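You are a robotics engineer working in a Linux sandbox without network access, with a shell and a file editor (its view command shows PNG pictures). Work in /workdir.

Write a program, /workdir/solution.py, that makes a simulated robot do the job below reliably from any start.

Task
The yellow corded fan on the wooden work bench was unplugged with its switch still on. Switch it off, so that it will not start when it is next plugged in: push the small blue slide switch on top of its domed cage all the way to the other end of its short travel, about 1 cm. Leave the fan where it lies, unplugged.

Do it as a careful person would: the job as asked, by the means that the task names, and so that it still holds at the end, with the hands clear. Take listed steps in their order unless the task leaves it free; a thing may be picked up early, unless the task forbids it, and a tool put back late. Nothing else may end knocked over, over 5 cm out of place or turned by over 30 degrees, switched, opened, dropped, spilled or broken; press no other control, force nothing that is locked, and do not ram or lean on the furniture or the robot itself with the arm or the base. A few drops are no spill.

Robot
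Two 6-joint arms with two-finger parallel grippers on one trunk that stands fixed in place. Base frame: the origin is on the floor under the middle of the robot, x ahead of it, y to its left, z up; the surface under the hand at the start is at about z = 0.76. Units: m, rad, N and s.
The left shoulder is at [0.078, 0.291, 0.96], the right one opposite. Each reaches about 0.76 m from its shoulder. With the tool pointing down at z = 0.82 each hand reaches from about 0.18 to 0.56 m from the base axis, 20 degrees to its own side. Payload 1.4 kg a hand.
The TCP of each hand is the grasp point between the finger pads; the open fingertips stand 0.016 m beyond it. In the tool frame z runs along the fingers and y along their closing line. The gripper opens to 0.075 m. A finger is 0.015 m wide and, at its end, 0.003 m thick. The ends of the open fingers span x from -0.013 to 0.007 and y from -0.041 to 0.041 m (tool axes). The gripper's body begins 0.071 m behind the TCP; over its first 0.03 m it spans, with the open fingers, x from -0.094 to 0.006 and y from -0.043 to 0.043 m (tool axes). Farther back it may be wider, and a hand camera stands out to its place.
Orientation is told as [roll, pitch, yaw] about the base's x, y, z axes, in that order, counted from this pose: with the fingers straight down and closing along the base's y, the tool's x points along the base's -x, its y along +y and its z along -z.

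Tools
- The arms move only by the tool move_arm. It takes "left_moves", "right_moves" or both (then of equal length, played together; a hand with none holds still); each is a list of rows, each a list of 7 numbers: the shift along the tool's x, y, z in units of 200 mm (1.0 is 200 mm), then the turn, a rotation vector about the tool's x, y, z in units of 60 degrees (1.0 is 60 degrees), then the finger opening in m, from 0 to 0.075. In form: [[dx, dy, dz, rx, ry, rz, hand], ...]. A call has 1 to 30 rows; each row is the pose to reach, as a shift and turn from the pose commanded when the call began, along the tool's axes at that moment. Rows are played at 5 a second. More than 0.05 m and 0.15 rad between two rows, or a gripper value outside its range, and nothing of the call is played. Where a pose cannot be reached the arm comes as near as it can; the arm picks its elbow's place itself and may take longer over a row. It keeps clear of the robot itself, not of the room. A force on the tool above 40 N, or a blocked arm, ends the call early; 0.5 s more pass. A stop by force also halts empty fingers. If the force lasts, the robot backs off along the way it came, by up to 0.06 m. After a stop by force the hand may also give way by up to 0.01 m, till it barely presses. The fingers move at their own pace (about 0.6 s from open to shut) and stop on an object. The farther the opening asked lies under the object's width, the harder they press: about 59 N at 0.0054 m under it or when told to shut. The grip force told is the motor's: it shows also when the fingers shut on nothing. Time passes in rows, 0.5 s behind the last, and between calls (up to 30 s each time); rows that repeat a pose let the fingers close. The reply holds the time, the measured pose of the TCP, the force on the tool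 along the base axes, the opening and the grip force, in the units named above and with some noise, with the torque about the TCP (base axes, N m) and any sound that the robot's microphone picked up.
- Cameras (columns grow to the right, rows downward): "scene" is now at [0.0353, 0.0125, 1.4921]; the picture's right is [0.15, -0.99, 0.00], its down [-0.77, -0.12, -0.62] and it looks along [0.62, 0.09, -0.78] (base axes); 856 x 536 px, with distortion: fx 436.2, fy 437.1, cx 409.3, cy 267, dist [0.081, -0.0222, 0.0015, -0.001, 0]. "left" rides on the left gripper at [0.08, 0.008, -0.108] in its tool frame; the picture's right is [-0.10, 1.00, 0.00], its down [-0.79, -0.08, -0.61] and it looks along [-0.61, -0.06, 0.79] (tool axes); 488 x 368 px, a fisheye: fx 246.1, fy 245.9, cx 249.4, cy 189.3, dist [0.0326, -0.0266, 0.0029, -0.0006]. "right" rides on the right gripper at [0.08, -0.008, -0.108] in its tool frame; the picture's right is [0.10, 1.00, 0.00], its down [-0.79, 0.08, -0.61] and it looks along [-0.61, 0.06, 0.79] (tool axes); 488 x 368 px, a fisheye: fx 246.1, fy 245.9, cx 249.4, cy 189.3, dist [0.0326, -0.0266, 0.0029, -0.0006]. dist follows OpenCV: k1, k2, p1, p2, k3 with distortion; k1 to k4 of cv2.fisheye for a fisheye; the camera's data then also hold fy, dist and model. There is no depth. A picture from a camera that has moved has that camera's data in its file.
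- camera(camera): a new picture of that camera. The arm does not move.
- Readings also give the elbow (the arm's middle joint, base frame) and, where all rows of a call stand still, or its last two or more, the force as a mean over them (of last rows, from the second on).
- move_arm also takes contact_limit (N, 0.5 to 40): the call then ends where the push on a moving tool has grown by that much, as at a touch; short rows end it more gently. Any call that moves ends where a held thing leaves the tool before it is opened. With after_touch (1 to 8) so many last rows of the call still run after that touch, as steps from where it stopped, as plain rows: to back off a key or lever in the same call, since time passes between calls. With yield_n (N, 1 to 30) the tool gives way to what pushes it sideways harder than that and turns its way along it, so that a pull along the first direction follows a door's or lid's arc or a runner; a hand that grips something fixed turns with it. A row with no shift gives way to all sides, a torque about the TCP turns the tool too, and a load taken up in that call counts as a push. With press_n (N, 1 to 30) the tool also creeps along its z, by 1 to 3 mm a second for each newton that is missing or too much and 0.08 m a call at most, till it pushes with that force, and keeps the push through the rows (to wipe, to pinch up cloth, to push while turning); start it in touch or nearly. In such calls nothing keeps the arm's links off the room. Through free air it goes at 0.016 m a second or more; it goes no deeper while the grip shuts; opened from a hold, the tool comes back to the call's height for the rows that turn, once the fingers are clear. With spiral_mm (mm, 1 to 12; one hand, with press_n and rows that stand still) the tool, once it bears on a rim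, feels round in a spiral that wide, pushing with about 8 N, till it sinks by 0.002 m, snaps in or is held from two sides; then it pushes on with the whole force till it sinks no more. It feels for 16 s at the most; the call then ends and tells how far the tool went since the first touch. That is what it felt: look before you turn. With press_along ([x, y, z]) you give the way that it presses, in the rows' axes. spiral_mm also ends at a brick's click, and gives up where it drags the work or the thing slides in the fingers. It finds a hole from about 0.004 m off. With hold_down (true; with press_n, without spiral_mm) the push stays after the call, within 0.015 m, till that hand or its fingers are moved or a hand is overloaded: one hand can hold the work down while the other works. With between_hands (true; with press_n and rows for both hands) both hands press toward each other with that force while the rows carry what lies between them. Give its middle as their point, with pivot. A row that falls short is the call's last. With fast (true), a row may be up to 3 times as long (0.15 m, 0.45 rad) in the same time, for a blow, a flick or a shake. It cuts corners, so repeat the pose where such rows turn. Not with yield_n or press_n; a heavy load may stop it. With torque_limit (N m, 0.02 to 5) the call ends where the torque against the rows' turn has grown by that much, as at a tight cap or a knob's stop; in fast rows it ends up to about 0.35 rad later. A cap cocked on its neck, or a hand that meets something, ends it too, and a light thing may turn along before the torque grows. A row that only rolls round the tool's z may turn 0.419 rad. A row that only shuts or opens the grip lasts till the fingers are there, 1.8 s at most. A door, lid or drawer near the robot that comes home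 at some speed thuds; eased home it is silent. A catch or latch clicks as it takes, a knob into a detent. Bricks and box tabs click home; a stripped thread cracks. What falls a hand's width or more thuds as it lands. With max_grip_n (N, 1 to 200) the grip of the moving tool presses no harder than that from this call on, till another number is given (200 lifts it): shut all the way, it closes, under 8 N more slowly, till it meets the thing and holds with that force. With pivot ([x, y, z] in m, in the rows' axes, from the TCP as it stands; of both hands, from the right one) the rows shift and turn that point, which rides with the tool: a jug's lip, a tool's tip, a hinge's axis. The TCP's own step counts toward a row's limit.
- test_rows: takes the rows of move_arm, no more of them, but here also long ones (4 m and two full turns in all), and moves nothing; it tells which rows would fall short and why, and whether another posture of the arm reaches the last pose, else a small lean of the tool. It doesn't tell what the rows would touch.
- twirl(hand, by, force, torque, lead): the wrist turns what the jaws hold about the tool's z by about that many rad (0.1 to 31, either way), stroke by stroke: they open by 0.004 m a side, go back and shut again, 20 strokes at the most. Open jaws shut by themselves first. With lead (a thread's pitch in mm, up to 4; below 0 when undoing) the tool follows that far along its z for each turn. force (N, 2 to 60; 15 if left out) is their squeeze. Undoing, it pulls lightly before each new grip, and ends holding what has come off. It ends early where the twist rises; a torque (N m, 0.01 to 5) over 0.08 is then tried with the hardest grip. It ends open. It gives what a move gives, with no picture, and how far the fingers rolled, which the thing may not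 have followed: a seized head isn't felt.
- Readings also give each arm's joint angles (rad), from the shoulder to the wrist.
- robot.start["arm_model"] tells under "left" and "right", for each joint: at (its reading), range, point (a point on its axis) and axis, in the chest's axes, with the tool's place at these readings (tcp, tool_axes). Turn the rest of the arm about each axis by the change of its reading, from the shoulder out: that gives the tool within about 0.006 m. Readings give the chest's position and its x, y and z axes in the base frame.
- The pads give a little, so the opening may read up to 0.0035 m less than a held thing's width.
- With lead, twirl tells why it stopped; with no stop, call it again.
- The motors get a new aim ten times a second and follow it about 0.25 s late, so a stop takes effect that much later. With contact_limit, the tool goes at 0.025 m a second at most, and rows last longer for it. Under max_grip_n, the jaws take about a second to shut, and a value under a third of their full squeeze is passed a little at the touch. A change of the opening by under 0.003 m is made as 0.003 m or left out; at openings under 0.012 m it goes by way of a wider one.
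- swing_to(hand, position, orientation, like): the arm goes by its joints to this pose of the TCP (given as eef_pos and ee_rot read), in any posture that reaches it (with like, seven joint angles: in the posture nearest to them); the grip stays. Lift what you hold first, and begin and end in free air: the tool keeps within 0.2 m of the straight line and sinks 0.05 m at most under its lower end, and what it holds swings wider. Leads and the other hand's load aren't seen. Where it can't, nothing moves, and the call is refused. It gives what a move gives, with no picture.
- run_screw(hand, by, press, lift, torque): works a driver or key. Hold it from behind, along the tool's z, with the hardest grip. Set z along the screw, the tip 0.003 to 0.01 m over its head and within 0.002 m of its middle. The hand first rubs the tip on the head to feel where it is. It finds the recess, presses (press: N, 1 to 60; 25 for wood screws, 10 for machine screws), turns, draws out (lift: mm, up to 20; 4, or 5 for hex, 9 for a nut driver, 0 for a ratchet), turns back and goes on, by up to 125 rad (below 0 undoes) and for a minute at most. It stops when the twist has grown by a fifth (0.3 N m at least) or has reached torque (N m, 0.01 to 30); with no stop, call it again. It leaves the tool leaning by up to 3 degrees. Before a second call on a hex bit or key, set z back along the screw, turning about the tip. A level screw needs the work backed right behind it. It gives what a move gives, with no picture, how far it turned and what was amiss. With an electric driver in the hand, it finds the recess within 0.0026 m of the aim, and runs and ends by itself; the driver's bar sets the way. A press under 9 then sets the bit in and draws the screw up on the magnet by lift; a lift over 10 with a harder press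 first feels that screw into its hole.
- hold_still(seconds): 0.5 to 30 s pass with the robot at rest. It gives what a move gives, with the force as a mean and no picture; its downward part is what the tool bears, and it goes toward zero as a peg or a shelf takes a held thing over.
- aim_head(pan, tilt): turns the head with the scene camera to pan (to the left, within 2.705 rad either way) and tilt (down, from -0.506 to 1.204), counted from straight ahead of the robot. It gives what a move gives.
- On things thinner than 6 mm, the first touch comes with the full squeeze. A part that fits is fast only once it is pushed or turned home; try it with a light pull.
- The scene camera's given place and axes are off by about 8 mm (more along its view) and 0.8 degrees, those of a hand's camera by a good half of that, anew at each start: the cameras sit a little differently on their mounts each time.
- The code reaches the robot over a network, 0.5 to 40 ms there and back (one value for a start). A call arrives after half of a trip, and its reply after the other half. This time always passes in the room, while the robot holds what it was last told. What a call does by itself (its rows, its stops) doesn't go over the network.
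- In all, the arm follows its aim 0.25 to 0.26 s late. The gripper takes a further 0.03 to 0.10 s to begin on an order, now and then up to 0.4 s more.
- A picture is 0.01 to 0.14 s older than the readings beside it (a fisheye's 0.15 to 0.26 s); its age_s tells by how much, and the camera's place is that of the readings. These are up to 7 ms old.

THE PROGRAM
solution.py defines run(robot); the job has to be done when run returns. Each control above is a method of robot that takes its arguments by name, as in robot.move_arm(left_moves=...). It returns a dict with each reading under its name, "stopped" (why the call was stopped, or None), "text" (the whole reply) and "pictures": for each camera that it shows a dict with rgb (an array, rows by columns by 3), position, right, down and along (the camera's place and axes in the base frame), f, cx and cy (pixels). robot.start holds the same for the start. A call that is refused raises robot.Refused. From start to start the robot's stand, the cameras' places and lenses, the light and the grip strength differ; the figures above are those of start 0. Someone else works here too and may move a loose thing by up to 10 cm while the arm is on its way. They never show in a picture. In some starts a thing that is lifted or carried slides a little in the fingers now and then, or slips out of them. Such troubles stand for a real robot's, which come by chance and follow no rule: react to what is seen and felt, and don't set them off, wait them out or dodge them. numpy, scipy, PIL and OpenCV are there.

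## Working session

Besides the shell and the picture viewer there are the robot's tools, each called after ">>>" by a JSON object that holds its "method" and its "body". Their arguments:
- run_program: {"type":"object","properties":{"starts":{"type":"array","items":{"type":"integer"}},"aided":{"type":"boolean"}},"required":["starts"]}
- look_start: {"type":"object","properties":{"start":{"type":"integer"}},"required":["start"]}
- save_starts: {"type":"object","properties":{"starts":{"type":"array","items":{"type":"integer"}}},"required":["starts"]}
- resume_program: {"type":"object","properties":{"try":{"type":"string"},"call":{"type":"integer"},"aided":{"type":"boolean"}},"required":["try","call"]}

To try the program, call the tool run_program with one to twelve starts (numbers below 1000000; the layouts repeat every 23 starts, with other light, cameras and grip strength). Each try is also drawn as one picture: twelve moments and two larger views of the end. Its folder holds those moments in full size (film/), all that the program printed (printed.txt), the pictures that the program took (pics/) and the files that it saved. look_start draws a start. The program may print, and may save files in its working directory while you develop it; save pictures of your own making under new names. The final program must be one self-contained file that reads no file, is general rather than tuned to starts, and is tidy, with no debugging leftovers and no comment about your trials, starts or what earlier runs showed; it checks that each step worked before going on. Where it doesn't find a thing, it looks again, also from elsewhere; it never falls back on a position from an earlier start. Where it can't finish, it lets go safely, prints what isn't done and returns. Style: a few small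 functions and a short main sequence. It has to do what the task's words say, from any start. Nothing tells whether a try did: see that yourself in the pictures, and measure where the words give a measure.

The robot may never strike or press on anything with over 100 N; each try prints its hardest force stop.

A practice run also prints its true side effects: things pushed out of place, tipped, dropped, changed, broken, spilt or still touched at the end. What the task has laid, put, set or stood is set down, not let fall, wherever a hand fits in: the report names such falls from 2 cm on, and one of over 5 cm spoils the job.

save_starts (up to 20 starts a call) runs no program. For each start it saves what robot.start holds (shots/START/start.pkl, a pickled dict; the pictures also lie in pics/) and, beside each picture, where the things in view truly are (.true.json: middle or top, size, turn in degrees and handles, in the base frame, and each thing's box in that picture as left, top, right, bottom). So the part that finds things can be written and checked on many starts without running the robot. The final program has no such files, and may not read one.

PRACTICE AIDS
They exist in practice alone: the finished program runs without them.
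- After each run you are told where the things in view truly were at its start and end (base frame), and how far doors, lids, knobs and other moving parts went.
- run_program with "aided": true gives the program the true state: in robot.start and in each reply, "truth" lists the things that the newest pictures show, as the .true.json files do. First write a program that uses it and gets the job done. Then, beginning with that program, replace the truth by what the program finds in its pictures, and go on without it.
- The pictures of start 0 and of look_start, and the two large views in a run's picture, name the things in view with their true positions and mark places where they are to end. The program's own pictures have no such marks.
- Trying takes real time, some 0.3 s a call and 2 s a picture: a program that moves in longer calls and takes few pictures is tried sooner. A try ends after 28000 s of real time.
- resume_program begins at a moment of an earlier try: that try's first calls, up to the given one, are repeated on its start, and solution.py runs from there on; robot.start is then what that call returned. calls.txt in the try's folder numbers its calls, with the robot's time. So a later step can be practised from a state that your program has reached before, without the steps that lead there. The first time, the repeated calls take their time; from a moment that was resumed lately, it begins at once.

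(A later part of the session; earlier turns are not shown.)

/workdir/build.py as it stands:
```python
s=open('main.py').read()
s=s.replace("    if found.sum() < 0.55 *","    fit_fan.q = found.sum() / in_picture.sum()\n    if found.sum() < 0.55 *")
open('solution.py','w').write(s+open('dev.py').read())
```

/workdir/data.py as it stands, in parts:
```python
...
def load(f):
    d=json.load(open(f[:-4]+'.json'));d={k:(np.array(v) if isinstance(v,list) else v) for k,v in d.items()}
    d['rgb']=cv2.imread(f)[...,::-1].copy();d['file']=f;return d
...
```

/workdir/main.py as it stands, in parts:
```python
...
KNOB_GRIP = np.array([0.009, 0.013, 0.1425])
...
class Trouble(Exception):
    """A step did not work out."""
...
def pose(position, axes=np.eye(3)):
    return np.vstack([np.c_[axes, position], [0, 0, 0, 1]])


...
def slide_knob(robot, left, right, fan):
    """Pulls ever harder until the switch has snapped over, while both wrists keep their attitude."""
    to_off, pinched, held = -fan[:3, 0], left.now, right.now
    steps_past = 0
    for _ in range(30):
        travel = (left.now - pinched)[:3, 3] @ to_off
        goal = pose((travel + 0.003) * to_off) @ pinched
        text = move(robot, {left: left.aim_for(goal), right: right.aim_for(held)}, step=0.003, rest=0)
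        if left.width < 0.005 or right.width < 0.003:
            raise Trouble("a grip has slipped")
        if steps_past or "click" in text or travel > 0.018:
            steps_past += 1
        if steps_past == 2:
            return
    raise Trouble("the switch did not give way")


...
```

>>> {"method": "run_program", "body": {"starts": [19,14,15,16,18,20,22,24,33]}}

```text
start 19: the program ran to its end; ended at 62 s after 58 calls; force stops 0; side effects: none; picture: runs/016_start19/film.png
truly, at the start (base frame, m): desk fan switch middle [0.651, 0.064, 0.905], slid to 0.012 (shut 0.0, open 0.012); tester screwdriver middle [0.567, 0.234, 0.768], turned -4.0 degrees; paint brush middle [0.557, 0.342, 0.768], turned 11.0 degrees; desk fan motor cage middle [0.647, 0.04, 0.843], turned 6.0 degrees; desk fan impeller middle [0.646, 0.05, 0.797], turned to -0.0 degrees (shut 0.0, open 360.0)
truly, at the end (base frame, m): desk fan switch middle [0.639, 0.064, 0.905], slid to 0.0 (shut 0.0, open 0.012); tester screwdriver middle [0.567, 0.234, 0.768], turned -4.0 degrees; paint brush middle [0.557, 0.342, 0.768], turned 11.0 degrees; dust cloth middle [0.534, 0.518, 0.761], its own corners [[0.416, 0.602, 0.761], [0.447, 0.408, 0.761], [0.642, 0.438, 0.761], [0.612, 0.632, 0.761]], 100% lying open; spares drawer middle [0.446, -0.267, 0.644], slid to 0.0 (shut 0.0, open 0.32); desk fan cord middle [0.654, -0.229, 0.784]; sponge middle [0.602, -0.518, 0.776]; desk fan plug middle [0.664, -0.231, 0.767], turned 106.0 degrees
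truly, parts that move: desk fan switch slides from 0 (shut) to 12 (open) mm: 12 at the start, -0 to 12 on the way, 0 at the end; desk fan impeller turns from 0 (shut) to 360 (open) degrees: -0 at the start, -0 to -0 on the way, 0 at the end; spares drawer slides from 0 (shut) to 320 (open) mm: 0 at the start, 0 to 0 on the way, 0 at the end; spray bottle trigger turns from 0 (shut) to 20 (open) degrees: -0 at the start, -0 to -0 on the way, -0 at the end
The fan's switch is off.

start 14: the program ran to its end; ended at 61 s after 58 calls; force stops 0; side effects: none; picture: runs/016_start14/film.png
truly, at the start (base frame, m): desk fan switch middle [0.619, 0.0, 0.905], slid to 0.012 (shut 0.0, open 0.012); tester screwdriver middle [0.556, 0.179, 0.768], turned -12.0 degrees; desk fan motor cage middle [0.612, -0.023, 0.843], turned -2.0 degrees; desk fan impeller middle [0.612, -0.014, 0.797], turned to -0.0 degrees (shut 0.0, open 360.0); desk fan middle [0.612, -0.014, 0.776], turned -2.0 degrees; paint brush middle [0.561, 0.288, 0.768], turned 3.0 degrees
truly, at the end (base frame, m): desk fan switch middle [0.606, 0.001, 0.905], slid to 0.0 (shut 0.0, open 0.012); tester screwdriver middle [0.556, 0.179, 0.768], turned -12.0 degrees; paint brush middle [0.561, 0.288, 0.768], turned 3.0 degrees; desk fan cord middle [0.585, -0.291, 0.784]; desk fan screw 4 middle [0.534, -0.087, 0.792], turned -1.0 degrees; desk fan plug middle [0.594, -0.295, 0.767], turned 98.0 degrees; dust cloth middle [0.559, 0.465, 0.761], its own corners [[0.452, 0.563, 0.761], [0.459, 0.367, 0.761], [0.657, 0.373, 0.761], [0.65, 0.568, 0.761]], 100% lying open; sponge middle [0.497, -0.571, 0.776]; desk fan motor cage middle [0.611, -0.022, 0.843], turned -1.0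 degrees
truly, parts that move: desk fan switch slides from 0 (shut) to 12 (open) mm: 12 at the start, -0 to 12 on the way, 0 at the end; desk fan impeller turns from 0 (shut) to 360 (open) degrees: -0 at the start, -0.1 to -0 on the way, -0.1 at the end; spray bottle trigger turns from 0 (shut) to 20 (open) degrees: -0 at the start, -0 to -0 on the way, -0 at the end
The fan's switch is off.

start 15: the program ran to its end; ended at 63 s after 59 calls; force stops 0; side effects: none; picture: runs/016_start15/film.png
truly, at the start (base frame, m): desk fan switch middle [0.622, -0.023, 0.905], slid to 0.012 (shut 0.0, open 0.012); tester screwdriver middle [0.547, 0.151, 0.768], turned -7.0 degrees; desk fan motor cage middle [0.617, -0.046, 0.843], turned 3.0 degrees; paint brush middle [0.544, 0.26, 0.768], turned 8.0 degrees; desk fan impeller middle [0.617, -0.037, 0.797], turned to -0.0 degrees (shut 0.0, open 360.0); desk fan middle [0.617, -0.037, 0.776], turned 3.0 degrees
truly, at the end (base frame, m): desk fan switch middle [0.609, -0.019, 0.905], slid to 0.0 (shut 0.0, open 0.012); paint brush middle [0.544, 0.26, 0.768], turned 8.0 degrees; tester screwdriver middle [0.547, 0.151, 0.768], turned -7.0 degrees; dust cloth middle [0.53, 0.437, 0.761], its own corners [[0.416, 0.526, 0.761], [0.437, 0.331, 0.761], [0.634, 0.351, 0.761], [0.613, 0.546, 0.761]], 100% lying open; desk fan screw 4 middle [0.543, -0.112, 0.792], turned 3.0 degrees; desk fan cord middle [0.609, -0.316, 0.784]; desk fan plug middle [0.619, -0.319, 0.767], turned 103.0 degrees; desk fan motor cage middle [0.616, -0.042, 0.843], turned 3.0 degrees; spray bottle trigger middle [0.746, 0.383, 0.985], turned to -0.0 degrees (shut 0.0, open 20.0)
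truly, parts that move: desk fan switch slides from 0 (shut) to 12 (open) mm: 12 at the start, -0 to 12 on the way, 0 at the end; desk fan impeller turns from 0 (shut) to 360 (open) degrees: -0 at the start, -0.1 to -0 on the way, -0.1 at the end; spray bottle trigger turns from 0 (shut) to 20 (open) degrees: -0 at the start, -0 to -0 on the way, -0 at the end
The fan's switch is off.

start 16: the program ran to its end; ended at 71 s after 71 calls; force stops 0; side effects: none; picture: runs/016_start16/film.png
truly, at the start (base frame, m): desk fan switch middle [0.633, 0.067, 0.905], slid to 0.012 (shut 0.0, open 0.012); tester screwdriver middle [0.546, 0.235, 0.768], turned -4.0 degrees; desk fan motor cage middle [0.63, 0.043, 0.843], turned 6.0 degrees; paint brush middle [0.536, 0.343, 0.768], turned 11.0 degrees; desk fan impeller middle [0.629, 0.052, 0.797], turned to -0.0 degrees (shut 0.0, open 360.0); desk fan middle [0.629, 0.052, 0.776], turned 6.0 degrees; spares drawer middle [0.432, -0.267, 0.644], slid to 0.0 (shut 0.0, open 0.32)
truly, at the end (base frame, m): desk fan switch middle [0.62, 0.068, 0.905], slid to 0.0 (shut 0.0, open 0.012); tester screwdriver middle [0.546, 0.235, 0.768], turned -4.0 degrees; paint brush middle [0.536, 0.343, 0.768], turned 11.0 degrees; dust cloth middle [0.51, 0.519, 0.761], its own corners [[0.391, 0.601, 0.761], [0.424, 0.408, 0.761], [0.62, 0.441, 0.761], [0.586, 0.634, 0.761]], 100% lying open; spares drawer middle [0.432, -0.267, 0.644], slid to 0.0 (shut 0.0, open 0.32); desk fan cord middle [0.64, -0.226, 0.784]; sponge middle [0.591, -0.516, 0.776]; desk fan plug middle [0.649, -0.229, 0.767], turned 106.0 degrees; desk fan screw 4 middle [0.561, -0.029, 0.792], turned 6.0 degrees; desk fan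 motor cage middle [0.629, 0.045, 0.843], turned 6.0 degrees; spray bottle trigger middle [0.729, 0.48, 0.985], turned to -0.0 degrees (shut 0.0, open 20.0)
truly, parts that move: desk fan switch slides from 0 (shut) to 12 (open) mm: 12 at the start, -0 to 12 on the way, 0 at the end; desk fan impeller turns from 0 (shut) to 360 (open) degrees: -0 at the start, -0 to -0 on the way, 0 at the end; spares drawer slides from 0 (shut) to 320 (open) mm: 0 at the start, 0 to 0 on the way, 0 at the end; spray bottle trigger turns from 0 (shut) to 20 (open) degrees: -0 at the start, -0 to -0 on the way, -0 at the end
The fan's switch is off.

start 18: the program ran to its end; ended at 66 s after 63 calls; force stops 0; side effects: none; picture: runs/016_start18/film.png
truly, at the start (base frame, m): desk fan switch middle [0.636, -0.056, 0.905], slid to 0.012 (shut 0.0, open 0.012); desk fan motor cage middle [0.629, -0.079, 0.843], turned -3.0 degrees; tester screwdriver middle [0.577, 0.125, 0.768], turned -13.0 degrees; desk fan impeller middle [0.629, -0.069, 0.797], turned to -0.0 degrees (shut 0.0, open 360.0); desk fan middle [0.629, -0.069, 0.776], turned -3.0 degrees; desk fan cord middle [0.597, -0.346, 0.784]; paint brush middle [0.583, 0.233, 0.768], turned 2.0 degrees
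truly, at the end (base frame, m): desk fan switch middle [0.621, -0.052, 0.905], slid to 0.0 (shut 0.0, open 0.012); desk fan screw 4 middle [0.549, -0.14, 0.792], turned -2.0 degrees; desk fan cord middle [0.596, -0.345, 0.784]; paint brush middle [0.583, 0.233, 0.768], turned 2.0 degrees; tester screwdriver middle [0.577, 0.125, 0.768], turned -13.0 degrees; desk fan plug middle [0.606, -0.35, 0.767], turned 97.0 degrees; dust cloth middle [0.585, 0.41, 0.761], its own corners [[0.48, 0.51, 0.761], [0.483, 0.314, 0.761], [0.681, 0.316, 0.761], [0.678, 0.512, 0.761]], 100% lying open; desk fan motor cage middle [0.627, -0.076, 0.843], turned -2.0 degrees; tool drawer middle [0.412, 0.236, 0.644], slid to 0.0 (shut 0.0, open 0.32)
truly, parts that move: desk fan switch slides from 0 (shut) to 12 (open) mm: 12 at the start, -0 to 12 on the way, 0 at the end; desk fan impeller turns from 0 (shut) to 360 (open) degrees: -0 at the start, -0.9 to -0 on the way, -0.9 at the end; tool drawer slides from 0 (shut) to 320 (open) mm: 0 at the start, 0 to 0 on the way, 0 at the end; spray bottle trigger turns from 0 (shut) to 20 (open) degrees: -0 at the start, -0 to -0 on the way, -0 at the end
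The fan's switch is off.

start 20: the program ran to its end; ended at 72 s after 69 calls; force stops 0; side effects: none; picture: runs/016_start20/film.png
truly, at the start (base frame, m): desk fan switch middle [0.619, -0.023, 0.905], slid to 0.012 (shut 0.0, open 0.012); desk fan motor cage middle [0.613, -0.046, 0.843], turned 0.0 degrees; tester screwdriver middle [0.551, 0.154, 0.768], turned -10.0 degrees; desk fan impeller middle [0.613, -0.037, 0.797], turned to -0.0 degrees (shut 0.0, open 360.0); desk fan cord middle [0.594, -0.315, 0.784]; desk fan middle [0.613, -0.037, 0.776], turned 0.0 degrees; paint brush middle [0.552, 0.263, 0.768], turned 5.0 degrees; desk fan plug middle [0.603, -0.318, 0.767], turned 100.0 degrees
truly, at the end (base frame, m): desk fan switch middle [0.605, -0.019, 0.905], slid to 0.0 (shut 0.0, open 0.012); paint brush middle [0.552, 0.263, 0.768], turned 5.0 degrees; tester screwdriver middle [0.551, 0.154, 0.768], turned -10.0 degrees; desk fan cord middle [0.593, -0.314, 0.784]; desk fan screw 4 middle [0.536, -0.11, 0.792], turned 0.0 degrees; dust cloth middle [0.546, 0.44, 0.761], its own corners [[0.436, 0.535, 0.761], [0.448, 0.339, 0.761], [0.646, 0.35, 0.761], [0.634, 0.546, 0.761]], 100% lying open; desk fan plug middle [0.603, -0.318, 0.767], turned 100.0 degrees; desk fan motor cage middle [0.611, -0.042, 0.843], turned 0.0 degrees; sponge middle [0.514, -0.597, 0.776]; spray bottle trigger middle [0.76, 0.378, 0.985], turned to -0.0 degrees (shut 0.0, open 20.0)
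truly, parts that move: desk fan switch slides from 0 (shut) to 12 (open) mm: 12 at the start, -0 to 12 on the way, 0 at the end; desk fan impeller turns from 0 (shut) to 360 (open) degrees: -0 at the start, -0.2 to 0.1 on the way, -0.2 at the end; spray bottle trigger turns from 0 (shut) to 20 (open) degrees: -0 at the start, -0 to -0 on the way, -0 at the end
The fan's switch is off.

start 22: the program ran to its end; ended at 71 s after 68 calls; force stops 0; side effects: none; picture: runs/016_start22/film.png
truly, at the start (base frame, m): desk fan switch middle [0.626, 0.063, 0.905], slid to 0.012 (shut 0.0, open 0.012); tester screwdriver middle [0.54, 0.232, 0.768], turned -4.0 degrees; paint brush middle [0.529, 0.34, 0.768], turned 11.0 degrees; desk fan motor cage middle [0.623, 0.039, 0.843], turned 6.0 degrees; desk fan impeller middle [0.622, 0.049, 0.797], turned to -0.0 degrees (shut 0.0, open 360.0); desk fan middle [0.622, 0.049, 0.776], turned 6.0 degrees
truly, at the end (base frame, m): desk fan switch middle [0.611, 0.067, 0.905], slid to 0.0 (shut 0.0, open 0.012); tester screwdriver middle [0.54, 0.232, 0.768], turned -4.0 degrees; paint brush middle [0.529, 0.34, 0.768], turned 11.0 degrees; dust cloth middle [0.504, 0.516, 0.761], its own corners [[0.385, 0.598, 0.761], [0.418, 0.405, 0.761], [0.613, 0.437, 0.761], [0.58, 0.63, 0.761]], 100% lying open; desk fan cord middle [0.632, -0.229, 0.784]; spares drawer middle [0.425, -0.27, 0.644], slid to 0.0 (shut 0.0, open 0.32); desk fan plug middle [0.642, -0.232, 0.767], turned 106.0 degrees; desk fan screw 4 middle [0.553, -0.032, 0.792], turned 7.0 degrees; desk fan motor cage middle [0.62, 0.044, 0.843], turned 7.0 degrees; sponge middle [0.584, -0.519, 0.776]; spray bottle trigger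 middle [0.723, 0.477, 0.985], turned to -0.0 degrees (shut 0.0, open 20.0); desk fan impeller middle [0.618, 0.054, 0.797], turned to -0.5 degrees (shut 0.0, open 360.0)
truly, parts that move: desk fan switch slides from 0 (shut) to 12 (open) mm: 12 at the start, -0 to 12 on the way, 0 at the end; desk fan impeller turns from 0 (shut) to 360 (open) degrees: -0 at the start, -0.5 to 0.1 on the way, -0.5 at the end; spares drawer slides from 0 (shut) to 320 (open) mm: 0 at the start, 0 to 0 on the way, 0 at the end; spray bottle trigger turns from 0 (shut) to 20 (open) degrees: -0 at the start, -0 to -0 on the way, -0 at the end
The fan's switch is off.

start 24: the program ran to its end; ended at 59 s after 57 calls; force stops 0; side effects: none; picture: runs/016_start24/film.png
truly, at the start (base frame, m): desk fan switch middle [0.643, -0.112, 0.905], slid to 0.012 (shut 0.0, open 0.012); desk fan motor cage middle [0.635, -0.134, 0.843], turned -6.0 degrees; desk fan cord middle [0.587, -0.4, 0.784]; desk fan impeller middle [0.636, -0.125, 0.797], turned to -0.0 degrees (shut 0.0, open 360.0); tester screwdriver middle [0.595, 0.072, 0.768], turned -16.0 degrees; desk fan plug middle [0.596, -0.403, 0.767], turned 94.0 degrees; desk fan middle [0.636, -0.125, 0.776], turned -6.0 degrees; tool drawer middle [0.438, 0.193, 0.644], slid to 0.0 (shut 0.0, open 0.32); paint brush middle [0.608, 0.18, 0.768], turned -1.0 degrees
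truly, at the end (base frame, m): desk fan switch middle [0.632, -0.11, 0.905], slid to 0.0 (shut 0.0, open 0.012); desk fan screw 4 middle [0.552, -0.192, 0.792], turned -6.0 degrees; desk fan cord middle [0.587, -0.4, 0.784]; desk fan motor cage middle [0.635, -0.134, 0.843], turned -6.0 degrees; desk fan plug middle [0.596, -0.403, 0.767], turned 94.0 degrees; dust cloth middle [0.621, 0.357, 0.761], its own corners [[0.522, 0.462, 0.761], [0.513, 0.267, 0.761], [0.711, 0.257, 0.761], [0.72, 0.452, 0.761]], 100% lying open; paint brush middle [0.608, 0.18, 0.768], turned -1.0 degrees; tester screwdriver middle [0.595, 0.072, 0.768], turned -16.0 degrees; tool drawer middle [0.438, 0.193, 0.644], slid to 0.0 (shut 0.0, open 0.32); desk fan impeller middle [0.636, -0.125, 0.797], turned to -0.0 degrees (shut 0.0, open 360.0)
truly, parts that move: desk fan switch slides from 0 (shut) to 12 (open) mm: 12 at the start, -0 to 12 on the way, 0 at the end; desk fan impeller turns from 0 (shut) to 360 (open) degrees: -0 at the start, -0 to -0 on the way, -0 at the end; tool drawer slides from 0 (shut) to 320 (open) mm: 0 at the start, 0 to 0 on the way, 0 at the end; spray bottle trigger turns from 0 (shut) to 20 (open) degrees: -0 at the start, -0 to -0 on the way, -0 at the end
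The fan's switch is off.

start 33: the program ran to its end; ended at 69 s after 66 calls; force stops 0; side effects: none; picture: runs/016_start33/film.png
truly, at the start (base frame, m): desk fan switch middle [0.647, -0.117, 0.905], slid to 0.012 (shut 0.0, open 0.012); desk fan motor cage middle [0.639, -0.139, 0.843], turned -7.0 degrees; tester screwdriver middle [0.601, 0.067, 0.768], turned -17.0 degrees; desk fan impeller middle [0.64, -0.13, 0.797], turned to -0.0 degrees (shut 0.0, open 360.0); tool drawer middle [0.445, 0.19, 0.644], slid to 0.0 (shut 0.0, open 0.32); desk fan middle [0.64, -0.13, 0.776], turned -7.0 degrees; paint brush middle [0.615, 0.175, 0.768], turned -2.0 degrees
truly, at the end (base frame, m): desk fan switch middle [0.635, -0.115, 0.905], slid to 0.0 (shut 0.0, open 0.012); desk fan screw 4 middle [0.555, -0.196, 0.792], turned -7.0 degrees; desk fan cord middle [0.588, -0.404, 0.784]; desk fan motor cage middle [0.639, -0.139, 0.843], turned -7.0 degrees; desk fan plug middle [0.597, -0.408, 0.767], turned 93.0 degrees; dust cloth middle [0.629, 0.351, 0.761], its own corners [[0.532, 0.458, 0.761], [0.521, 0.262, 0.761], [0.718, 0.251, 0.761], [0.729, 0.446, 0.761]], 100% lying open; paint brush middle [0.615, 0.175, 0.768], turned -2.0 degrees; tool drawer middle [0.445, 0.19, 0.644], slid to 0.0 (shut 0.0, open 0.32); tester screwdriver middle [0.601, 0.067, 0.768], turned -17.0 degrees; desk fan impeller middle [0.64, -0.129, 0.797], turned to 0.0 degrees (shut 0.0, open 360.0); desk fan middle [0.64, -0.129, 0.776], turned -7.0 degrees
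truly, parts that move: desk fan switch slides from 0 (shut) to 12 (open) mm: 12 at the start, -0 to 12 on the way, 0 at the end; desk fan impeller turns from 0 (shut) to 360 (open) degrees: -0 at the start, -0 to -0 on the way, 0 at the end; tool drawer slides from 0 (shut) to 320 (open) mm: 0 at the start, 0 to 0 on the way, 0 at the end; spray bottle trigger turns from 0 (shut) to 20 (open) degrees: -0 at the start, -0 to -0 on the way, -0 at the end
The fan's switch is off.
```

```bash
cd /workdir && python3 summ.py 016; python3 clr.py 016 | sed 's/L .*min/min/'; grep -A40 "gap 1[0-9]\.[0-9] q3" runs/016_start22/log.txt | cut -c1-190 | head -50
```

```text
016_start14 | r n4 [ -52.6 -106.3  104.3] q0.75 g7.8 off9 F7 | l n6 [ 10.1  14.1 141.6] q0.78 g13.3 off20 F12 | steps 9 lean ['-0.2'] moved [-1.   0.7] 0.1 tr ['1.04', '0.04'] ["'heard: click'"]
016_start15 | r n5 [ -53.8 -103.5  103.1] q0.87 g7.8 off14 F10 | l n5 [ 10.8  13.2 142. ] q0.78 g12.9 off23 F13 | steps 10 lean ['-0.2'] moved [-0.7  4.1] 0.1 tr ['1.04', '0.00'] ["'heard: click'"]
016_start16 | r n7 [ -53.4 -105.5  102.3] q0.86 g7.7 off15 F6 | l n7 [  9.4  15.6 141.9] q0.79 g12.5 off19 F13 | steps 10 lean ['-0.2'] moved [-0.5  2.4] -0.2 tr ['1.04', '-0.02'] ["'heard: click'"]
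016_start18 | r n5 [ -54.1 -104.5  103.4] q0.92 g7.8 off38 F9 | l n5 [ 10.4  12.9 141.7] q0.82 g12.9 off34 F16 | steps 14 lean ['-0.2'] moved [-2.1  2.7] 1.2 tr ['1.04', '0.08'] ["'heard: click'"]
016_start19 | r n5 [ -54.4 -105.   101. ] q0.90 g7.8 off7 F7 | l n5 [ 10.7  13.1 142.9] q0.66 g12.9 off23 F16 | steps 9 lean ['-0.2'] moved [-0.3  0.9] -0.2 tr ['1.06', '0.02'] ["'heard: click'"]
016_start20 | r n6 [ -54.5 -103.8  103.9] q0.92 g7.6 off29 F10 | l n6 [  8.8  12.  141.4] q0.81 g12.8 off33 F17 | steps 14 lean ['-0.2'] moved [-2.2  4.2] 0.4 tr ['1.03', '0.06'] ["'heard: click'"]
016_start22 | r n5 [ -53.3 -104.3  102.9] q0.90 g7.7 off45 F14 | l n6 [  9.7  11.5 141.6] q0.76 g12.8 off39 F19 | steps 16 lean ['-0.2'] moved [-3.9  4.8] 1.2 tr ['0.98', '-0.01'] ["'heard: click'"]
016_start24 | r n4 [ -52.7 -105.8  103.1] q0.86 g7.7 off3 F6 | l n6 [  8.6  13.3 143.7] q0.85 g13.7 off8 F15 | steps 7 lean ['-0.35'] moved [0.2 0.3] 0.1 tr ['1.10', '0.05'] ["'heard: click'"]
016_start33 | r n6 [ -54.4 -104.7  101.8] q0.84 g7.8 off4 F6 | l n7 [ 10.7  12.1 141.6] q0.79 g14.0 off19 F15 | steps 7 lean ['-0.35'] moved [0.2 0.6] -0.1 tr ['1.10', '0.13'] ["'heard: click'"]
runs/016_start14 min 113 at 3.2 3.0 wrists 113
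runs/016_start15 min 136 at 3.1 3.0 wrists 136
runs/016_start16 min 138 at 4.9 5.0 wrists 146
runs/016_start18 min 137 at 3.0 3.0 wrists 137
runs/016_start19 min 136 at 3.2 3.0 wrists 136
runs/016_start20 min 117 at 3.0 3.0 wrists 117
runs/016_start22 min 131 at 3.0 3.0 wrists 131
runs/016_start24 min 139 at 5.0 4.8 wrists 141
runs/016_start33 min 136 at 5.0 4.8 wrists 142
 move 44 l now [627.8  59.9 913. ] [ -7.5 -66.1   2. ] aim-now [-3.7  2.5 -8.5] [ 1.   1.7 -1. ] F [ 1.1 -1.4  0.5] gap 12.8 q3 1.58
 move 45 l now [627.5  59.3 913.4] [ -8.2 -66.3   2.7] aim-now [-6.4  2.7 -9. ] [ 1.7  1.9 -1.7] F [ 5.9 -3.7  1.1] gap 12.8 q3 1.59
 move 45 r now [579.4 -59.1 869.5] [  1.1 -52.1   4.4] aim-now [ 1.7 -0.9 -3.2] [-0.4  0.1  0.2] F [-2.5 -1.4  1.5] gap 7.7 q3 1.57
 move 46 l now [626.8  57.8 913.3] [ -8.7 -66.5   3.4] aim-now [-8.7  4.4 -9.4] [ 2.9  2.3 -3. ] F [ 4.8 -3.3 -0.9] gap 12.8 q3 1.59
 move 46 r now [579.4 -59.1 869.5] [  1.1 -52.1   4.4] aim-now [ 1.7 -1.  -3.2] [-0.6  0.1  0.3] F [-2.6 -0.9  2.3] gap 7.7 q3 1.57
 move 47 l now [626.2  58.2 913.4] [-10.1 -67.    4.8] aim-now [-11.3   5.6 -10. ] [ 5.3  3.2 -5.6] F [ 6.7 -4.9  0. ] gap 12.6 q3 1.61
 move 47 r now [579.3 -58.8 869.4] [  1.  -52.1   4.5] aim-now [ 1.8 -1.5 -3.1] [-0.7  0.1  0.3] F [-5.2 -2.1  1.4] gap 7.7 q3 1.57
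 move 48 l now [625.8  58.3 913.6] [ -9.8 -66.9   4.6] aim-now [-14.    6.6 -10.7] [ 7.1  4.1 -7.7] F [ 6.  -3.9 -0.2] gap 12.6 q3 1.61
 move 48 r now [579.1 -58.5 869.4] [  1.  -52.1   4.5] aim-now [ 2.1 -2.2 -3. ] [-0.8  0.1  0.3] F [-5.6 -1.3  1.1] gap 7.7 q3 1.57
 move 49 l now [624.   59.5 913.4] [ -8.3 -66.4   3.1] aim-now [-15.3   6.4 -11.3] [ 7.4  4.5 -8.2] F [ 8.7 -4.8 -0.2] gap 12.6 q3 1.61
 move 49 r now [577.6 -57.3 869.7] [  1.1 -51.9   4.5] aim-now [ 3.8 -4.1 -3.1] [-1.  -0.1  0.3] F [-5.6 -2.3  0.6] gap 7.7 q3 1.57
 move 50 l now [623.2  60.  913.6] [ -8.1 -66.3   2.9] aim-now [-17.5   5.5 -12.1] [ 7.7  4.7 -8.9] F [ 7.7 -5.  -0.3] gap 12.6 q3 1.61
 move 50 r now [577.4 -56.7 869.5] [  1.2 -51.8   4.6] aim-now [ 5.8 -6.6 -3.1] [-1.3 -0.4  0.3] F [-8.4 -3.1  2.3] gap 7.7 q3 1.57
 move 51 l now [621.8  60.6 913.3] [ -7.7 -66.2   2.6] aim-now [-19.    3.8 -12.7] [ 7.7  4.8 -9.4] F [ 9.6 -5.5  1.3] gap 12.6 q3 1.62
 move 51 r now [576.9 -56.  869.5] [  1.2 -51.7   4.8] aim-now [ 8.3 -9.8 -3. ] [-1.6 -0.8 -0. ] F [-4.5  0.1  0.7] gap 7.7 q3 1.57
 move 52 l now [619.8  62.2 913.6] [ -7.5 -66.1   2.8] aim-now [-19.8   0.4 -13.6] [  7.7   4.8 -10.1] F [11.8 -4.7 -0.1] gap 12.8 q3 1.63
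 move 52 r now [576.6 -54.6 869.9] [  1.2 -51.7   5.3] aim-now [ 11.1 -14.4  -3.4] [-1.9 -1.2 -0.8] F [-1.3  4.   3.6] gap 7.7 q3 1.57
 move 53 l now [619.1  62.4 913.4] [ -7.5 -66.2   2.8] aim-now [-21.6  -3.4 -14.4] [  7.7   4.8 -10.9] F [10.4 -5.1  0.2] gap 12.8 q3 1.63
 move 53 r now [576.6 -54.7 869.4] [  1.2 -51.6   5.3] aim-now [ 13.9 -18.9  -3.2] [-2.2 -1.7 -1.6] F [-8.3 -0.1  2.7] gap 7.7 q3 1.57
 move 54 l now [618.1  63.1 913.2] [ -7.8 -66.4   3.2] aim-now [-23.1  -8.  -15. ] [  8.    5.1 -12.1] F [ 4.5 -1.5 -0.3] gap 12.8 q3 1.65
 move 54 r now [576.6 -54.3 869.6] [  1.2 -51.6   5.6] aim-now [ 16.6 -23.8  -3.2] [-2.4 -2.2 -2.7] F [-1.6  4.2  5. ] gap 7.7 q3 1.57
 move 55 l now [617.9  62.4 913.2] [ -7.8 -66.4   3.2] aim-now [-25.4 -12.  -15.6] [  8.1   5.4 -13.1] F [ 9.2 -1.7  0.2] gap 12.8 q3 1.65
 move 55 r now [576.8 -54.7 869.6] [  1.2 -51.6   5.5] aim-now [ 19.2 -28.3  -3.3] [-2.7 -2.8 -3.6] F [-4.3  3.3  5.1] gap 7.7 q3 1.57
 move 56 l now [617.7  62.  913.3] [ -7.5 -66.4   2.8] aim-now [-27.7 -15.6 -16.3] [  7.9   5.7 -13.8] F [ 9.5 -1.2  0.1] gap 12.8 q3 1.64
 move 56 r now [577.1 -55.1 869.5] [  1.3 -51.7   5.3] aim-now [ 21.5 -32.4  -3.2] [-3.1 -3.2 -4.4] F [-2.6  4.8  6.9] gap 7.7 q3 1.57
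 move 57 l now [617.4  61.6 913.1] [ -6.8 -66.4   1.8] aim-now [-29.9 -18.9 -16.8] [  7.    6.  -13.5] F [10.  -2.1 -0.3] gap 12.9 q3 1.64
 move 57 r now [577.1 -55.1 869. ] [  1.3 -51.7   5. ] aim-now [ 23.9 -36.5  -2.6] [-3.4 -3.6 -4.9] F [-13.5  -0.1   3.9] gap 7.7 q3 1.57
 move 58 l now [611.5  56.8 912.9] [ -5.2 -65.7  -0.6] aim-now [-26.7 -17.3 -17.2] [  4.7   5.5 -10.9] F [ 6.9  0.4 -0.6] gap 12.9 q3 1.65
 move 58 r now [578.5 -58.4 869. ] [  1.2 -51.8   4.1] aim-now [ 24.7 -37.3  -2.1] [-3.7 -3.9 -4.5] F [-9.8  0.2  3.8] gap 7.7 q3 1.57
   TEXT 59 move_arm ['heard: click'] None
 move 59 l now [610.   56.1 913.5] [ -6.2 -66.2   0.2] aim-now [-28.3 -15.8 -18.4] [ 4.   5.4 -9.7] F [13.3 -3.7 -0.2] gap 12.9 q3 1.67
 move 59 r now [579.  -59.2 869.3] [  1.2 -51.9   4. ] aim-now [ 25.1 -37.3  -1.9] [-4.  -4.1 -3.9] F [-7.3  2.6  6.5] gap 7.7 q3 1.57
 move 60 l now [609.1  56.7 913.6] [ -7.5 -66.8   1.6] aim-now [-30.5 -15.1 -19.7] [ 4.2  6.  -9.6] F [18.5 -5.4  0.7] gap 12.9 q3 1.69
 move 60 r now [579.3 -58.9 869.4] [  1.2 -52.2   4.2] aim-now [ 25.1 -37.6  -1.7] [-4.3 -4.  -3.5] F [-6.9  5.6  8.1] gap 7.7 q3 1.57
 move 61 l now [610.4  59.8 913.6] [ -8.  -67.2   3. ] aim-now [-1.3 -3.1  0. ] [ 0.5  0.4 -1.4] F [-2.1  1.2 -1.7] gap 12.9 q3 1.69
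 move 61 r now [577.6 -55.2 869.8] [  1.6 -52.1   4.4] aim-now [ 1.7 -3.6 -0.4] [-0.4 -0.1 -0.2] F [-1.9 -1.2  1.6] gap 7.7 q3 1.57
 move 62 l now [610.2  58.6 913.6] [ -8.5 -67.1   2.9] aim-now [-1.1 -1.9 -0.1] [ 1.   0.3 -1.3] F [-2.8  1.1 -0.5] gap 33.9 q3 1.69
 move 63 r now [577.6 -55.5 869.7] [  1.5 -52.1   4.4] aim-now [ 1.7 -3.4 -0.3] [-0.3 -0.1 -0.2] F [-0.9  0.9  0. ] gap 33.7 q3 1.57
 move 64 l now [549.9  73.9 970.7] [ -8.  -66.7   1.7] aim-now [-4.8  0.2  0.2] [ 0.5 -0.1 -0.1] F [ 4.2 -1.1 -0.6] gap 33.9 q3 1.89
 move 64 r now [527.7 -71.9 940.5] [  1.7 -52.2   4.1] aim-now [-3.4 -2.5  1.8] [-0.5 -0.   0.1] F [4.  1.9 0.2] gap 33.7 q3 1.70
 move 65 l now [ 331.3  300.7 1025.8] [  0.3 -28.  -11.2] aim-now [-1.3 -0.7  4.2] [-0.3 -0.6 -0.3] F [ 1.7 -1.1 -0.9] gap 33.9 q3 1.83
 move 65 r now [ 329.9 -296.5 1027.5] [ -0.1 -28.2  11.3] aim-now [ 0.1 -3.5  2.5] [ 0.1 -0.4  0.2] F [-0.5  0.6 -2.8] gap 33.7 q3 1.83
SURVEY [613.   62.1 757.2] yaw 7.3 q 1.00 travel -0.01 
```

```bash
cd /workdir && sed -i 's/    for _ in range(30):/    for _ in range(40):/' main.py && python3 build.py && cat > fault.py <<'EOF'

# ---- fault injection
_state = {'n': 0}
_hb, _sk, _pk, _run2, _mv2 = hold_bracket, slide_knob, pinch_knob, run, move
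def hold_bracket(hand, fan):
    _state['n'] += 1
    if _state['n'] == 1 and _state['f'] == 'stale': fan = pose([0.03, 0.09, 0]) @ fan
    if _state['n'] == 1 and _state['f'] == 'stale2': fan = pose([-0.04, -0.04, 0]) @ fan
    return _hb(hand, fan)
def pinch_knob(hand, fan):
    global KNOB_GRIP
    keep = KNOB_GRIP
    if _state['n'] == 1 and _state['f'] == 'miss': KNOB_GRIP = keep + [-0.016, 0, 0]
    if _state['n'] == 1 and _state['f'] == 'edge': KNOB_GRIP = keep + [-0.009, 0, 0.003]
    try: return _pk(hand, fan)
    finally: KNOB_GRIP = keep
def move(robot, aims, **kw):
    t = _mv2(robot, aims, **kw)
    if _state['n'] == 1 and _state['f'] == 'abort' and kw.get('rest') == 0:
        _state['k'] = _state.get('k', 0) + 1
        if _state['k'] == 6: raise Trouble('injected')
    return t
def run(robot):
    import pickle, glob
    here = np.array(robot.start['left_eef_pos'])
    _state['f'] = min(FAULTS, key=lambda k: np.linalg.norm(here - FAULTS[k]))
    print('FAULT', _state['f'])
    _run2(robot)
EOF
python3 - <<'EOF'
import pickle
F={k:list(map(float,pickle.load(open(f'shots/{s}/start.pkl','rb'))['left_eef_pos'])) for k,s in dict(stale=2,stale2=3,miss=4,edge=18,abort=22).items()}
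print(F)
open('solution.py','a').write(open('fault.py').read()+f'\nFAULTS={F}\n')
EOF
```

```text
{'stale': [0.2553, 0.0962, 1.0157], 'stale2': [0.3007, 0.1479, 1.0159], 'miss': [0.2573, 0.0922, 1.0153], 'edge': [0.2602, 0.0856, 1.0154], 'abort': [0.2851, 0.1759, 1.0158]}
```

>>> {"method": "run_program", "body": {"starts": [2,3,4,18,22], "aided": true}}

```text
start 2: the program ran to its end; ended at 76 s after 68 calls; force stops 0; side effects: none; picture: runs/017_start2/film.png
truly, at the start (base frame, m): desk fan switch middle [0.614, 0.006, 0.905], slid to 0.012 (shut 0.0, open 0.012); desk fan motor cage middle [0.609, -0.018, 0.843], turned 3.0 degrees; tester screwdriver middle [0.537, 0.179, 0.768], turned -7.0 degrees; desk fan impeller middle [0.609, -0.009, 0.797], turned to -0.0 degrees (shut 0.0, open 360.0); desk fan cord middle [0.604, -0.288, 0.784]; desk fan middle [0.609, -0.009, 0.776], turned 3.0 degrees; paint brush middle [0.533, 0.288, 0.768], turned 8.0 degrees; desk fan plug middle [0.613, -0.29, 0.767], turned 103.0 degrees
truly, at the end (base frame, m): desk fan switch middle [0.6, 0.011, 0.905], slid to 0.0 (shut 0.0, open 0.012); paint brush middle [0.533, 0.288, 0.768], turned 8.0 degrees; tester screwdriver middle [0.537, 0.179, 0.768], turned -7.0 degrees; dust cloth middle [0.518, 0.464, 0.761], its own corners [[0.403, 0.553, 0.761], [0.426, 0.358, 0.761], [0.622, 0.38, 0.761], [0.6, 0.574, 0.761]], 100% lying open; desk fan cord middle [0.603, -0.287, 0.784]; desk fan screw 4 middle [0.535, -0.083, 0.792], turned 3.0 degrees; desk fan plug middle [0.613, -0.29, 0.767], turned 103.0 degrees; spray bottle trigger middle [0.734, 0.413, 0.985], turned to -0.0 degrees (shut 0.0, open 20.0); sponge middle [0.538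, -0.573, 0.776]; desk fan motor cage middle [0.607, -0.012, 0.843], turned 3.0 degrees
truly, parts that move: desk fan switch slides from 0 (shut) to 12 (open) mm: 12 at the start, -0 to 12 on the way, 0 at the end; desk fan impeller turns from 0 (shut) to 360 (open) degrees: -0 at the start, -0 to -0 on the way, -0 at the end; spray bottle trigger turns from 0 (shut) to 20 (open) degrees: -0 at the start, -0 to -0 on the way, -0 at the end
FAULT stale
Letting go to look again: the fan has moved.
The fan's switch is off.

start 3: the program ran to its end; ended at 73 s after 74 calls; force stops 0; side effects: none; picture: runs/017_start3/film.png
truly, at the start (base frame, m): desk fan switch middle [0.64, 0.08, 0.905], slid to 0.012 (shut 0.0, open 0.012); tester screwdriver middle [0.557, 0.25, 0.768], turned -5.0 degrees; desk fan motor cage middle [0.636, 0.056, 0.843], turned 5.0 degrees; desk fan impeller middle [0.635, 0.065, 0.797], turned to -0.0 degrees (shut 0.0, open 360.0); paint brush middle [0.548, 0.358, 0.768], turned 10.0 degrees; desk fan middle [0.635, 0.065, 0.776], turned 5.0 degrees; spares drawer middle [0.433, -0.25, 0.644], slid to 0.0 (shut 0.0, open 0.32)
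truly, at the end (base frame, m): desk fan switch middle [0.628, 0.081, 0.905], slid to 0.0 (shut 0.0, open 0.012); tester screwdriver middle [0.557, 0.25, 0.768], turned -5.0 degrees; paint brush middle [0.548, 0.358, 0.768], turned 10.0 degrees; dust cloth middle [0.526, 0.534, 0.761], its own corners [[0.408, 0.619, 0.761], [0.438, 0.425, 0.761], [0.634, 0.454, 0.761], [0.604, 0.648, 0.761]], 100% lying open; desk fan cord middle [0.641, -0.213, 0.784]; spares drawer middle [0.433, -0.25, 0.644], slid to 0.0 (shut 0.0, open 0.32); sponge middle [0.587, -0.502, 0.776]; desk fan motor cage middle [0.636, 0.058, 0.843], turned 4.0 degrees; desk fan plug middle [0.651, -0.216, 0.767], turned 105.0 degrees
truly, parts that move: desk fan switch slides from 0 (shut) to 12 (open) mm: 12 at the start, -0 to 12 on the way, 0 at the end; desk fan impeller turns from 0 (shut) to 360 (open) degrees: -0 at the start, -0 to 0.1 on the way, 0.1 at the end; spares drawer slides from 0 (shut) to 320 (open) mm: 0 at the start, 0 to 0 on the way, 0 at the end; spray bottle trigger turns from 0 (shut) to 20 (open) degrees: -0 at the start, -0 to -0 on the way, -0 at the end
FAULT stale2
The fan's switch is off.

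start 4: the program ran to its end; ended at 115 s after 110 calls; force stops 0; side effects: none; picture: runs/017_start4/film.png
truly, at the start (base frame, m): desk fan switch middle [0.626, 0.004, 0.905], slid to 0.012 (shut 0.0, open 0.012); tester screwdriver middle [0.544, 0.175, 0.768], turned -5.0 degrees; desk fan motor cage middle [0.622, -0.02, 0.843], turned 5.0 degrees; paint brush middle [0.536, 0.284, 0.768], turned 10.0 degrees; desk fan impeller middle [0.621, -0.01, 0.797], turned to -0.0 degrees (shut 0.0, open 360.0); desk fan middle [0.621, -0.01, 0.776], turned 5.0 degrees
truly, at the end (base frame, m): desk fan switch middle [0.615, 0.004, 0.905], slid to 0.0 (shut 0.0, open 0.012); paint brush middle [0.536, 0.284, 0.768], turned 10.0 degrees; tester screwdriver middle [0.544, 0.175, 0.768], turned -5.0 degrees; dust cloth middle [0.515, 0.46, 0.761], its own corners [[0.398, 0.545, 0.761], [0.426, 0.351, 0.761], [0.622, 0.378, 0.761], [0.594, 0.572, 0.761]], 100% lying open; desk fan screw 4 middle [0.552, -0.091, 0.792], turned 5.0 degrees; desk fan cord middle [0.625, -0.289, 0.784]; spares drawer middle [0.416, -0.324, 0.644], slid to 0.0 (shut 0.0, open 0.32); desk fan plug middle [0.634, -0.291, 0.767], turned 105.0 degrees; spray bottle trigger middle [0.733, 0.415, 0.985], turned to -0.0 degrees (shut 0.0, open 20.0); desk fan motor cage middle [0.622, -0.019, 0.843], turned 5.0 degrees
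truly, parts that move: desk fan switch slides from 0 (shut) to 12 (open) mm: 12 at the start, -0 to 12 on the way, 0 at the end; desk fan impeller turns from 0 (shut) to 360 (open) degrees: -0 at the start, -0.2 to -0 on the way, -0.1 at the end; spares drawer slides from 0 (shut) to 320 (open) mm: 0 at the start, 0 to 0 on the way, 0 at the end; spray bottle trigger turns from 0 (shut) to 20 (open) degrees: -0 at the start, -0 to -0 on the way, -0 at the end
FAULT miss
Letting go to look again: the left hand missed the knob.
The fan's switch is off.

start 18: the program ran to its end; ended at 136 s after 133 calls; force stops 0; side effects: none; picture: runs/017_start18/film.png
truly, at the start (base frame, m): desk fan switch middle [0.636, -0.056, 0.905], slid to 0.012 (shut 0.0, open 0.012); desk fan motor cage middle [0.629, -0.079, 0.843], turned -3.0 degrees; tester screwdriver middle [0.577, 0.125, 0.768], turned -13.0 degrees; desk fan impeller middle [0.629, -0.069, 0.797], turned to -0.0 degrees (shut 0.0, open 360.0); desk fan middle [0.629, -0.069, 0.776], turned -3.0 degrees; desk fan cord middle [0.597, -0.346, 0.784]; paint brush middle [0.583, 0.233, 0.768], turned 2.0 degrees
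truly, at the end (base frame, m): desk fan switch middle [0.646, -0.101, 0.905], slid to 0.0 (shut 0.0, open 0.012); desk fan screw 4 middle [0.562, -0.178, 0.792], turned -10.0 degrees; desk fan cord middle [0.596, -0.356, 0.784]; paint brush middle [0.583, 0.233, 0.768], turned 2.0 degrees; tester screwdriver middle [0.577, 0.125, 0.768], turned -13.0 degrees; dust cloth middle [0.585, 0.41, 0.761], its own corners [[0.48, 0.51, 0.761], [0.483, 0.314, 0.761], [0.681, 0.316, 0.761], [0.678, 0.512, 0.761]], 100% lying open; desk fan plug middle [0.606, -0.35, 0.767], turned 97.0 degrees; desk fan motor cage middle [0.648, -0.125, 0.843], turned -10.0 degrees; tool drawer middle [0.412, 0.236, 0.644], slid to 0.0 (shut 0.0, open 0.32); desk fan impeller middle [0.649, -0.116, 0.797], turned to 1.6 degrees (shut 0.0, open 360.0)
truly, parts that move: desk fan switch slides from 0 (shut) to 12 (open) mm: 12 at the start, -0 to 12 on the way, 0 at the end; desk fan impeller turns from 0 (shut) to 360 (open) degrees: -0 at the start, -0.1 to 1.7 on the way, 1.6 at the end; tool drawer slides from 0 (shut) to 320 (open) mm: 0 at the start, 0 to 0 on the way, 0 at the end; spray bottle trigger turns from 0 (shut) to 20 (open) degrees: -0 at the start, -0 to -0 on the way, -0 at the end
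FAULT edge
Letting go to look again: a move was stopped: stopped in row 2 (left hand): the held thing left the tool; the commanded pose is now the measured one.
Letting go to look again: a move was stopped: stopped in row 3 (left hand): the held thing left the tool; the commanded pose is now the measured one.
The fan's switch is off.

start 22: the program ran to its end; ended at 138 s after 133 calls; force stops 0; side effects: none; picture: runs/017_start22/film.png
truly, at the start (base frame, m): desk fan switch middle [0.626, 0.063, 0.905], slid to 0.012 (shut 0.0, open 0.012); tester screwdriver middle [0.54, 0.232, 0.768], turned -4.0 degrees; paint brush middle [0.529, 0.34, 0.768], turned 11.0 degrees; desk fan motor cage middle [0.623, 0.039, 0.843], turned 6.0 degrees; desk fan impeller middle [0.622, 0.049, 0.797], turned to -0.0 degrees (shut 0.0, open 360.0); desk fan middle [0.622, 0.049, 0.776], turned 6.0 degrees
truly, at the end (base frame, m): desk fan switch middle [0.611, 0.065, 0.905], slid to 0.0 (shut 0.0, open 0.012); tester screwdriver middle [0.54, 0.232, 0.768], turned -4.0 degrees; paint brush middle [0.529, 0.34, 0.768], turned 11.0 degrees; dust cloth middle [0.504, 0.516, 0.761], its own corners [[0.385, 0.598, 0.761], [0.418, 0.405, 0.761], [0.613, 0.437, 0.761], [0.58, 0.63, 0.761]], 100% lying open; desk fan cord middle [0.632, -0.229, 0.784]; spares drawer middle [0.425, -0.27, 0.644], slid to 0.0 (shut 0.0, open 0.32); desk fan plug middle [0.642, -0.232, 0.767], turned 106.0 degrees; desk fan screw 4 middle [0.554, -0.034, 0.792], turned 8.0 degrees; sponge middle [0.584, -0.519, 0.776]; desk fan motor cage middle [0.62, 0.043, 0.843], turned 8.0 degrees; spray bottle trigger middle [0.723, 0.477, 0.985], turned to -0.0 degrees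 (shut 0.0, open 20.0)
truly, parts that move: desk fan switch slides from 0 (shut) to 12 (open) mm: 12 at the start, -0 to 12 on the way, 0 at the end; desk fan impeller turns from 0 (shut) to 360 (open) degrees: -0 at the start, -0.6 to -0 on the way, -0.6 at the end; spares drawer slides from 0 (shut) to 320 (open) mm: 0 at the start, 0 to 0 on the way, 0 at the end; spray bottle trigger turns from 0 (shut) to 20 (open) degrees: -0 at the start, -0 to -0 on the way, -0 at the end
FAULT abort
Letting go to look again: injected.
The fan's switch is off.
```

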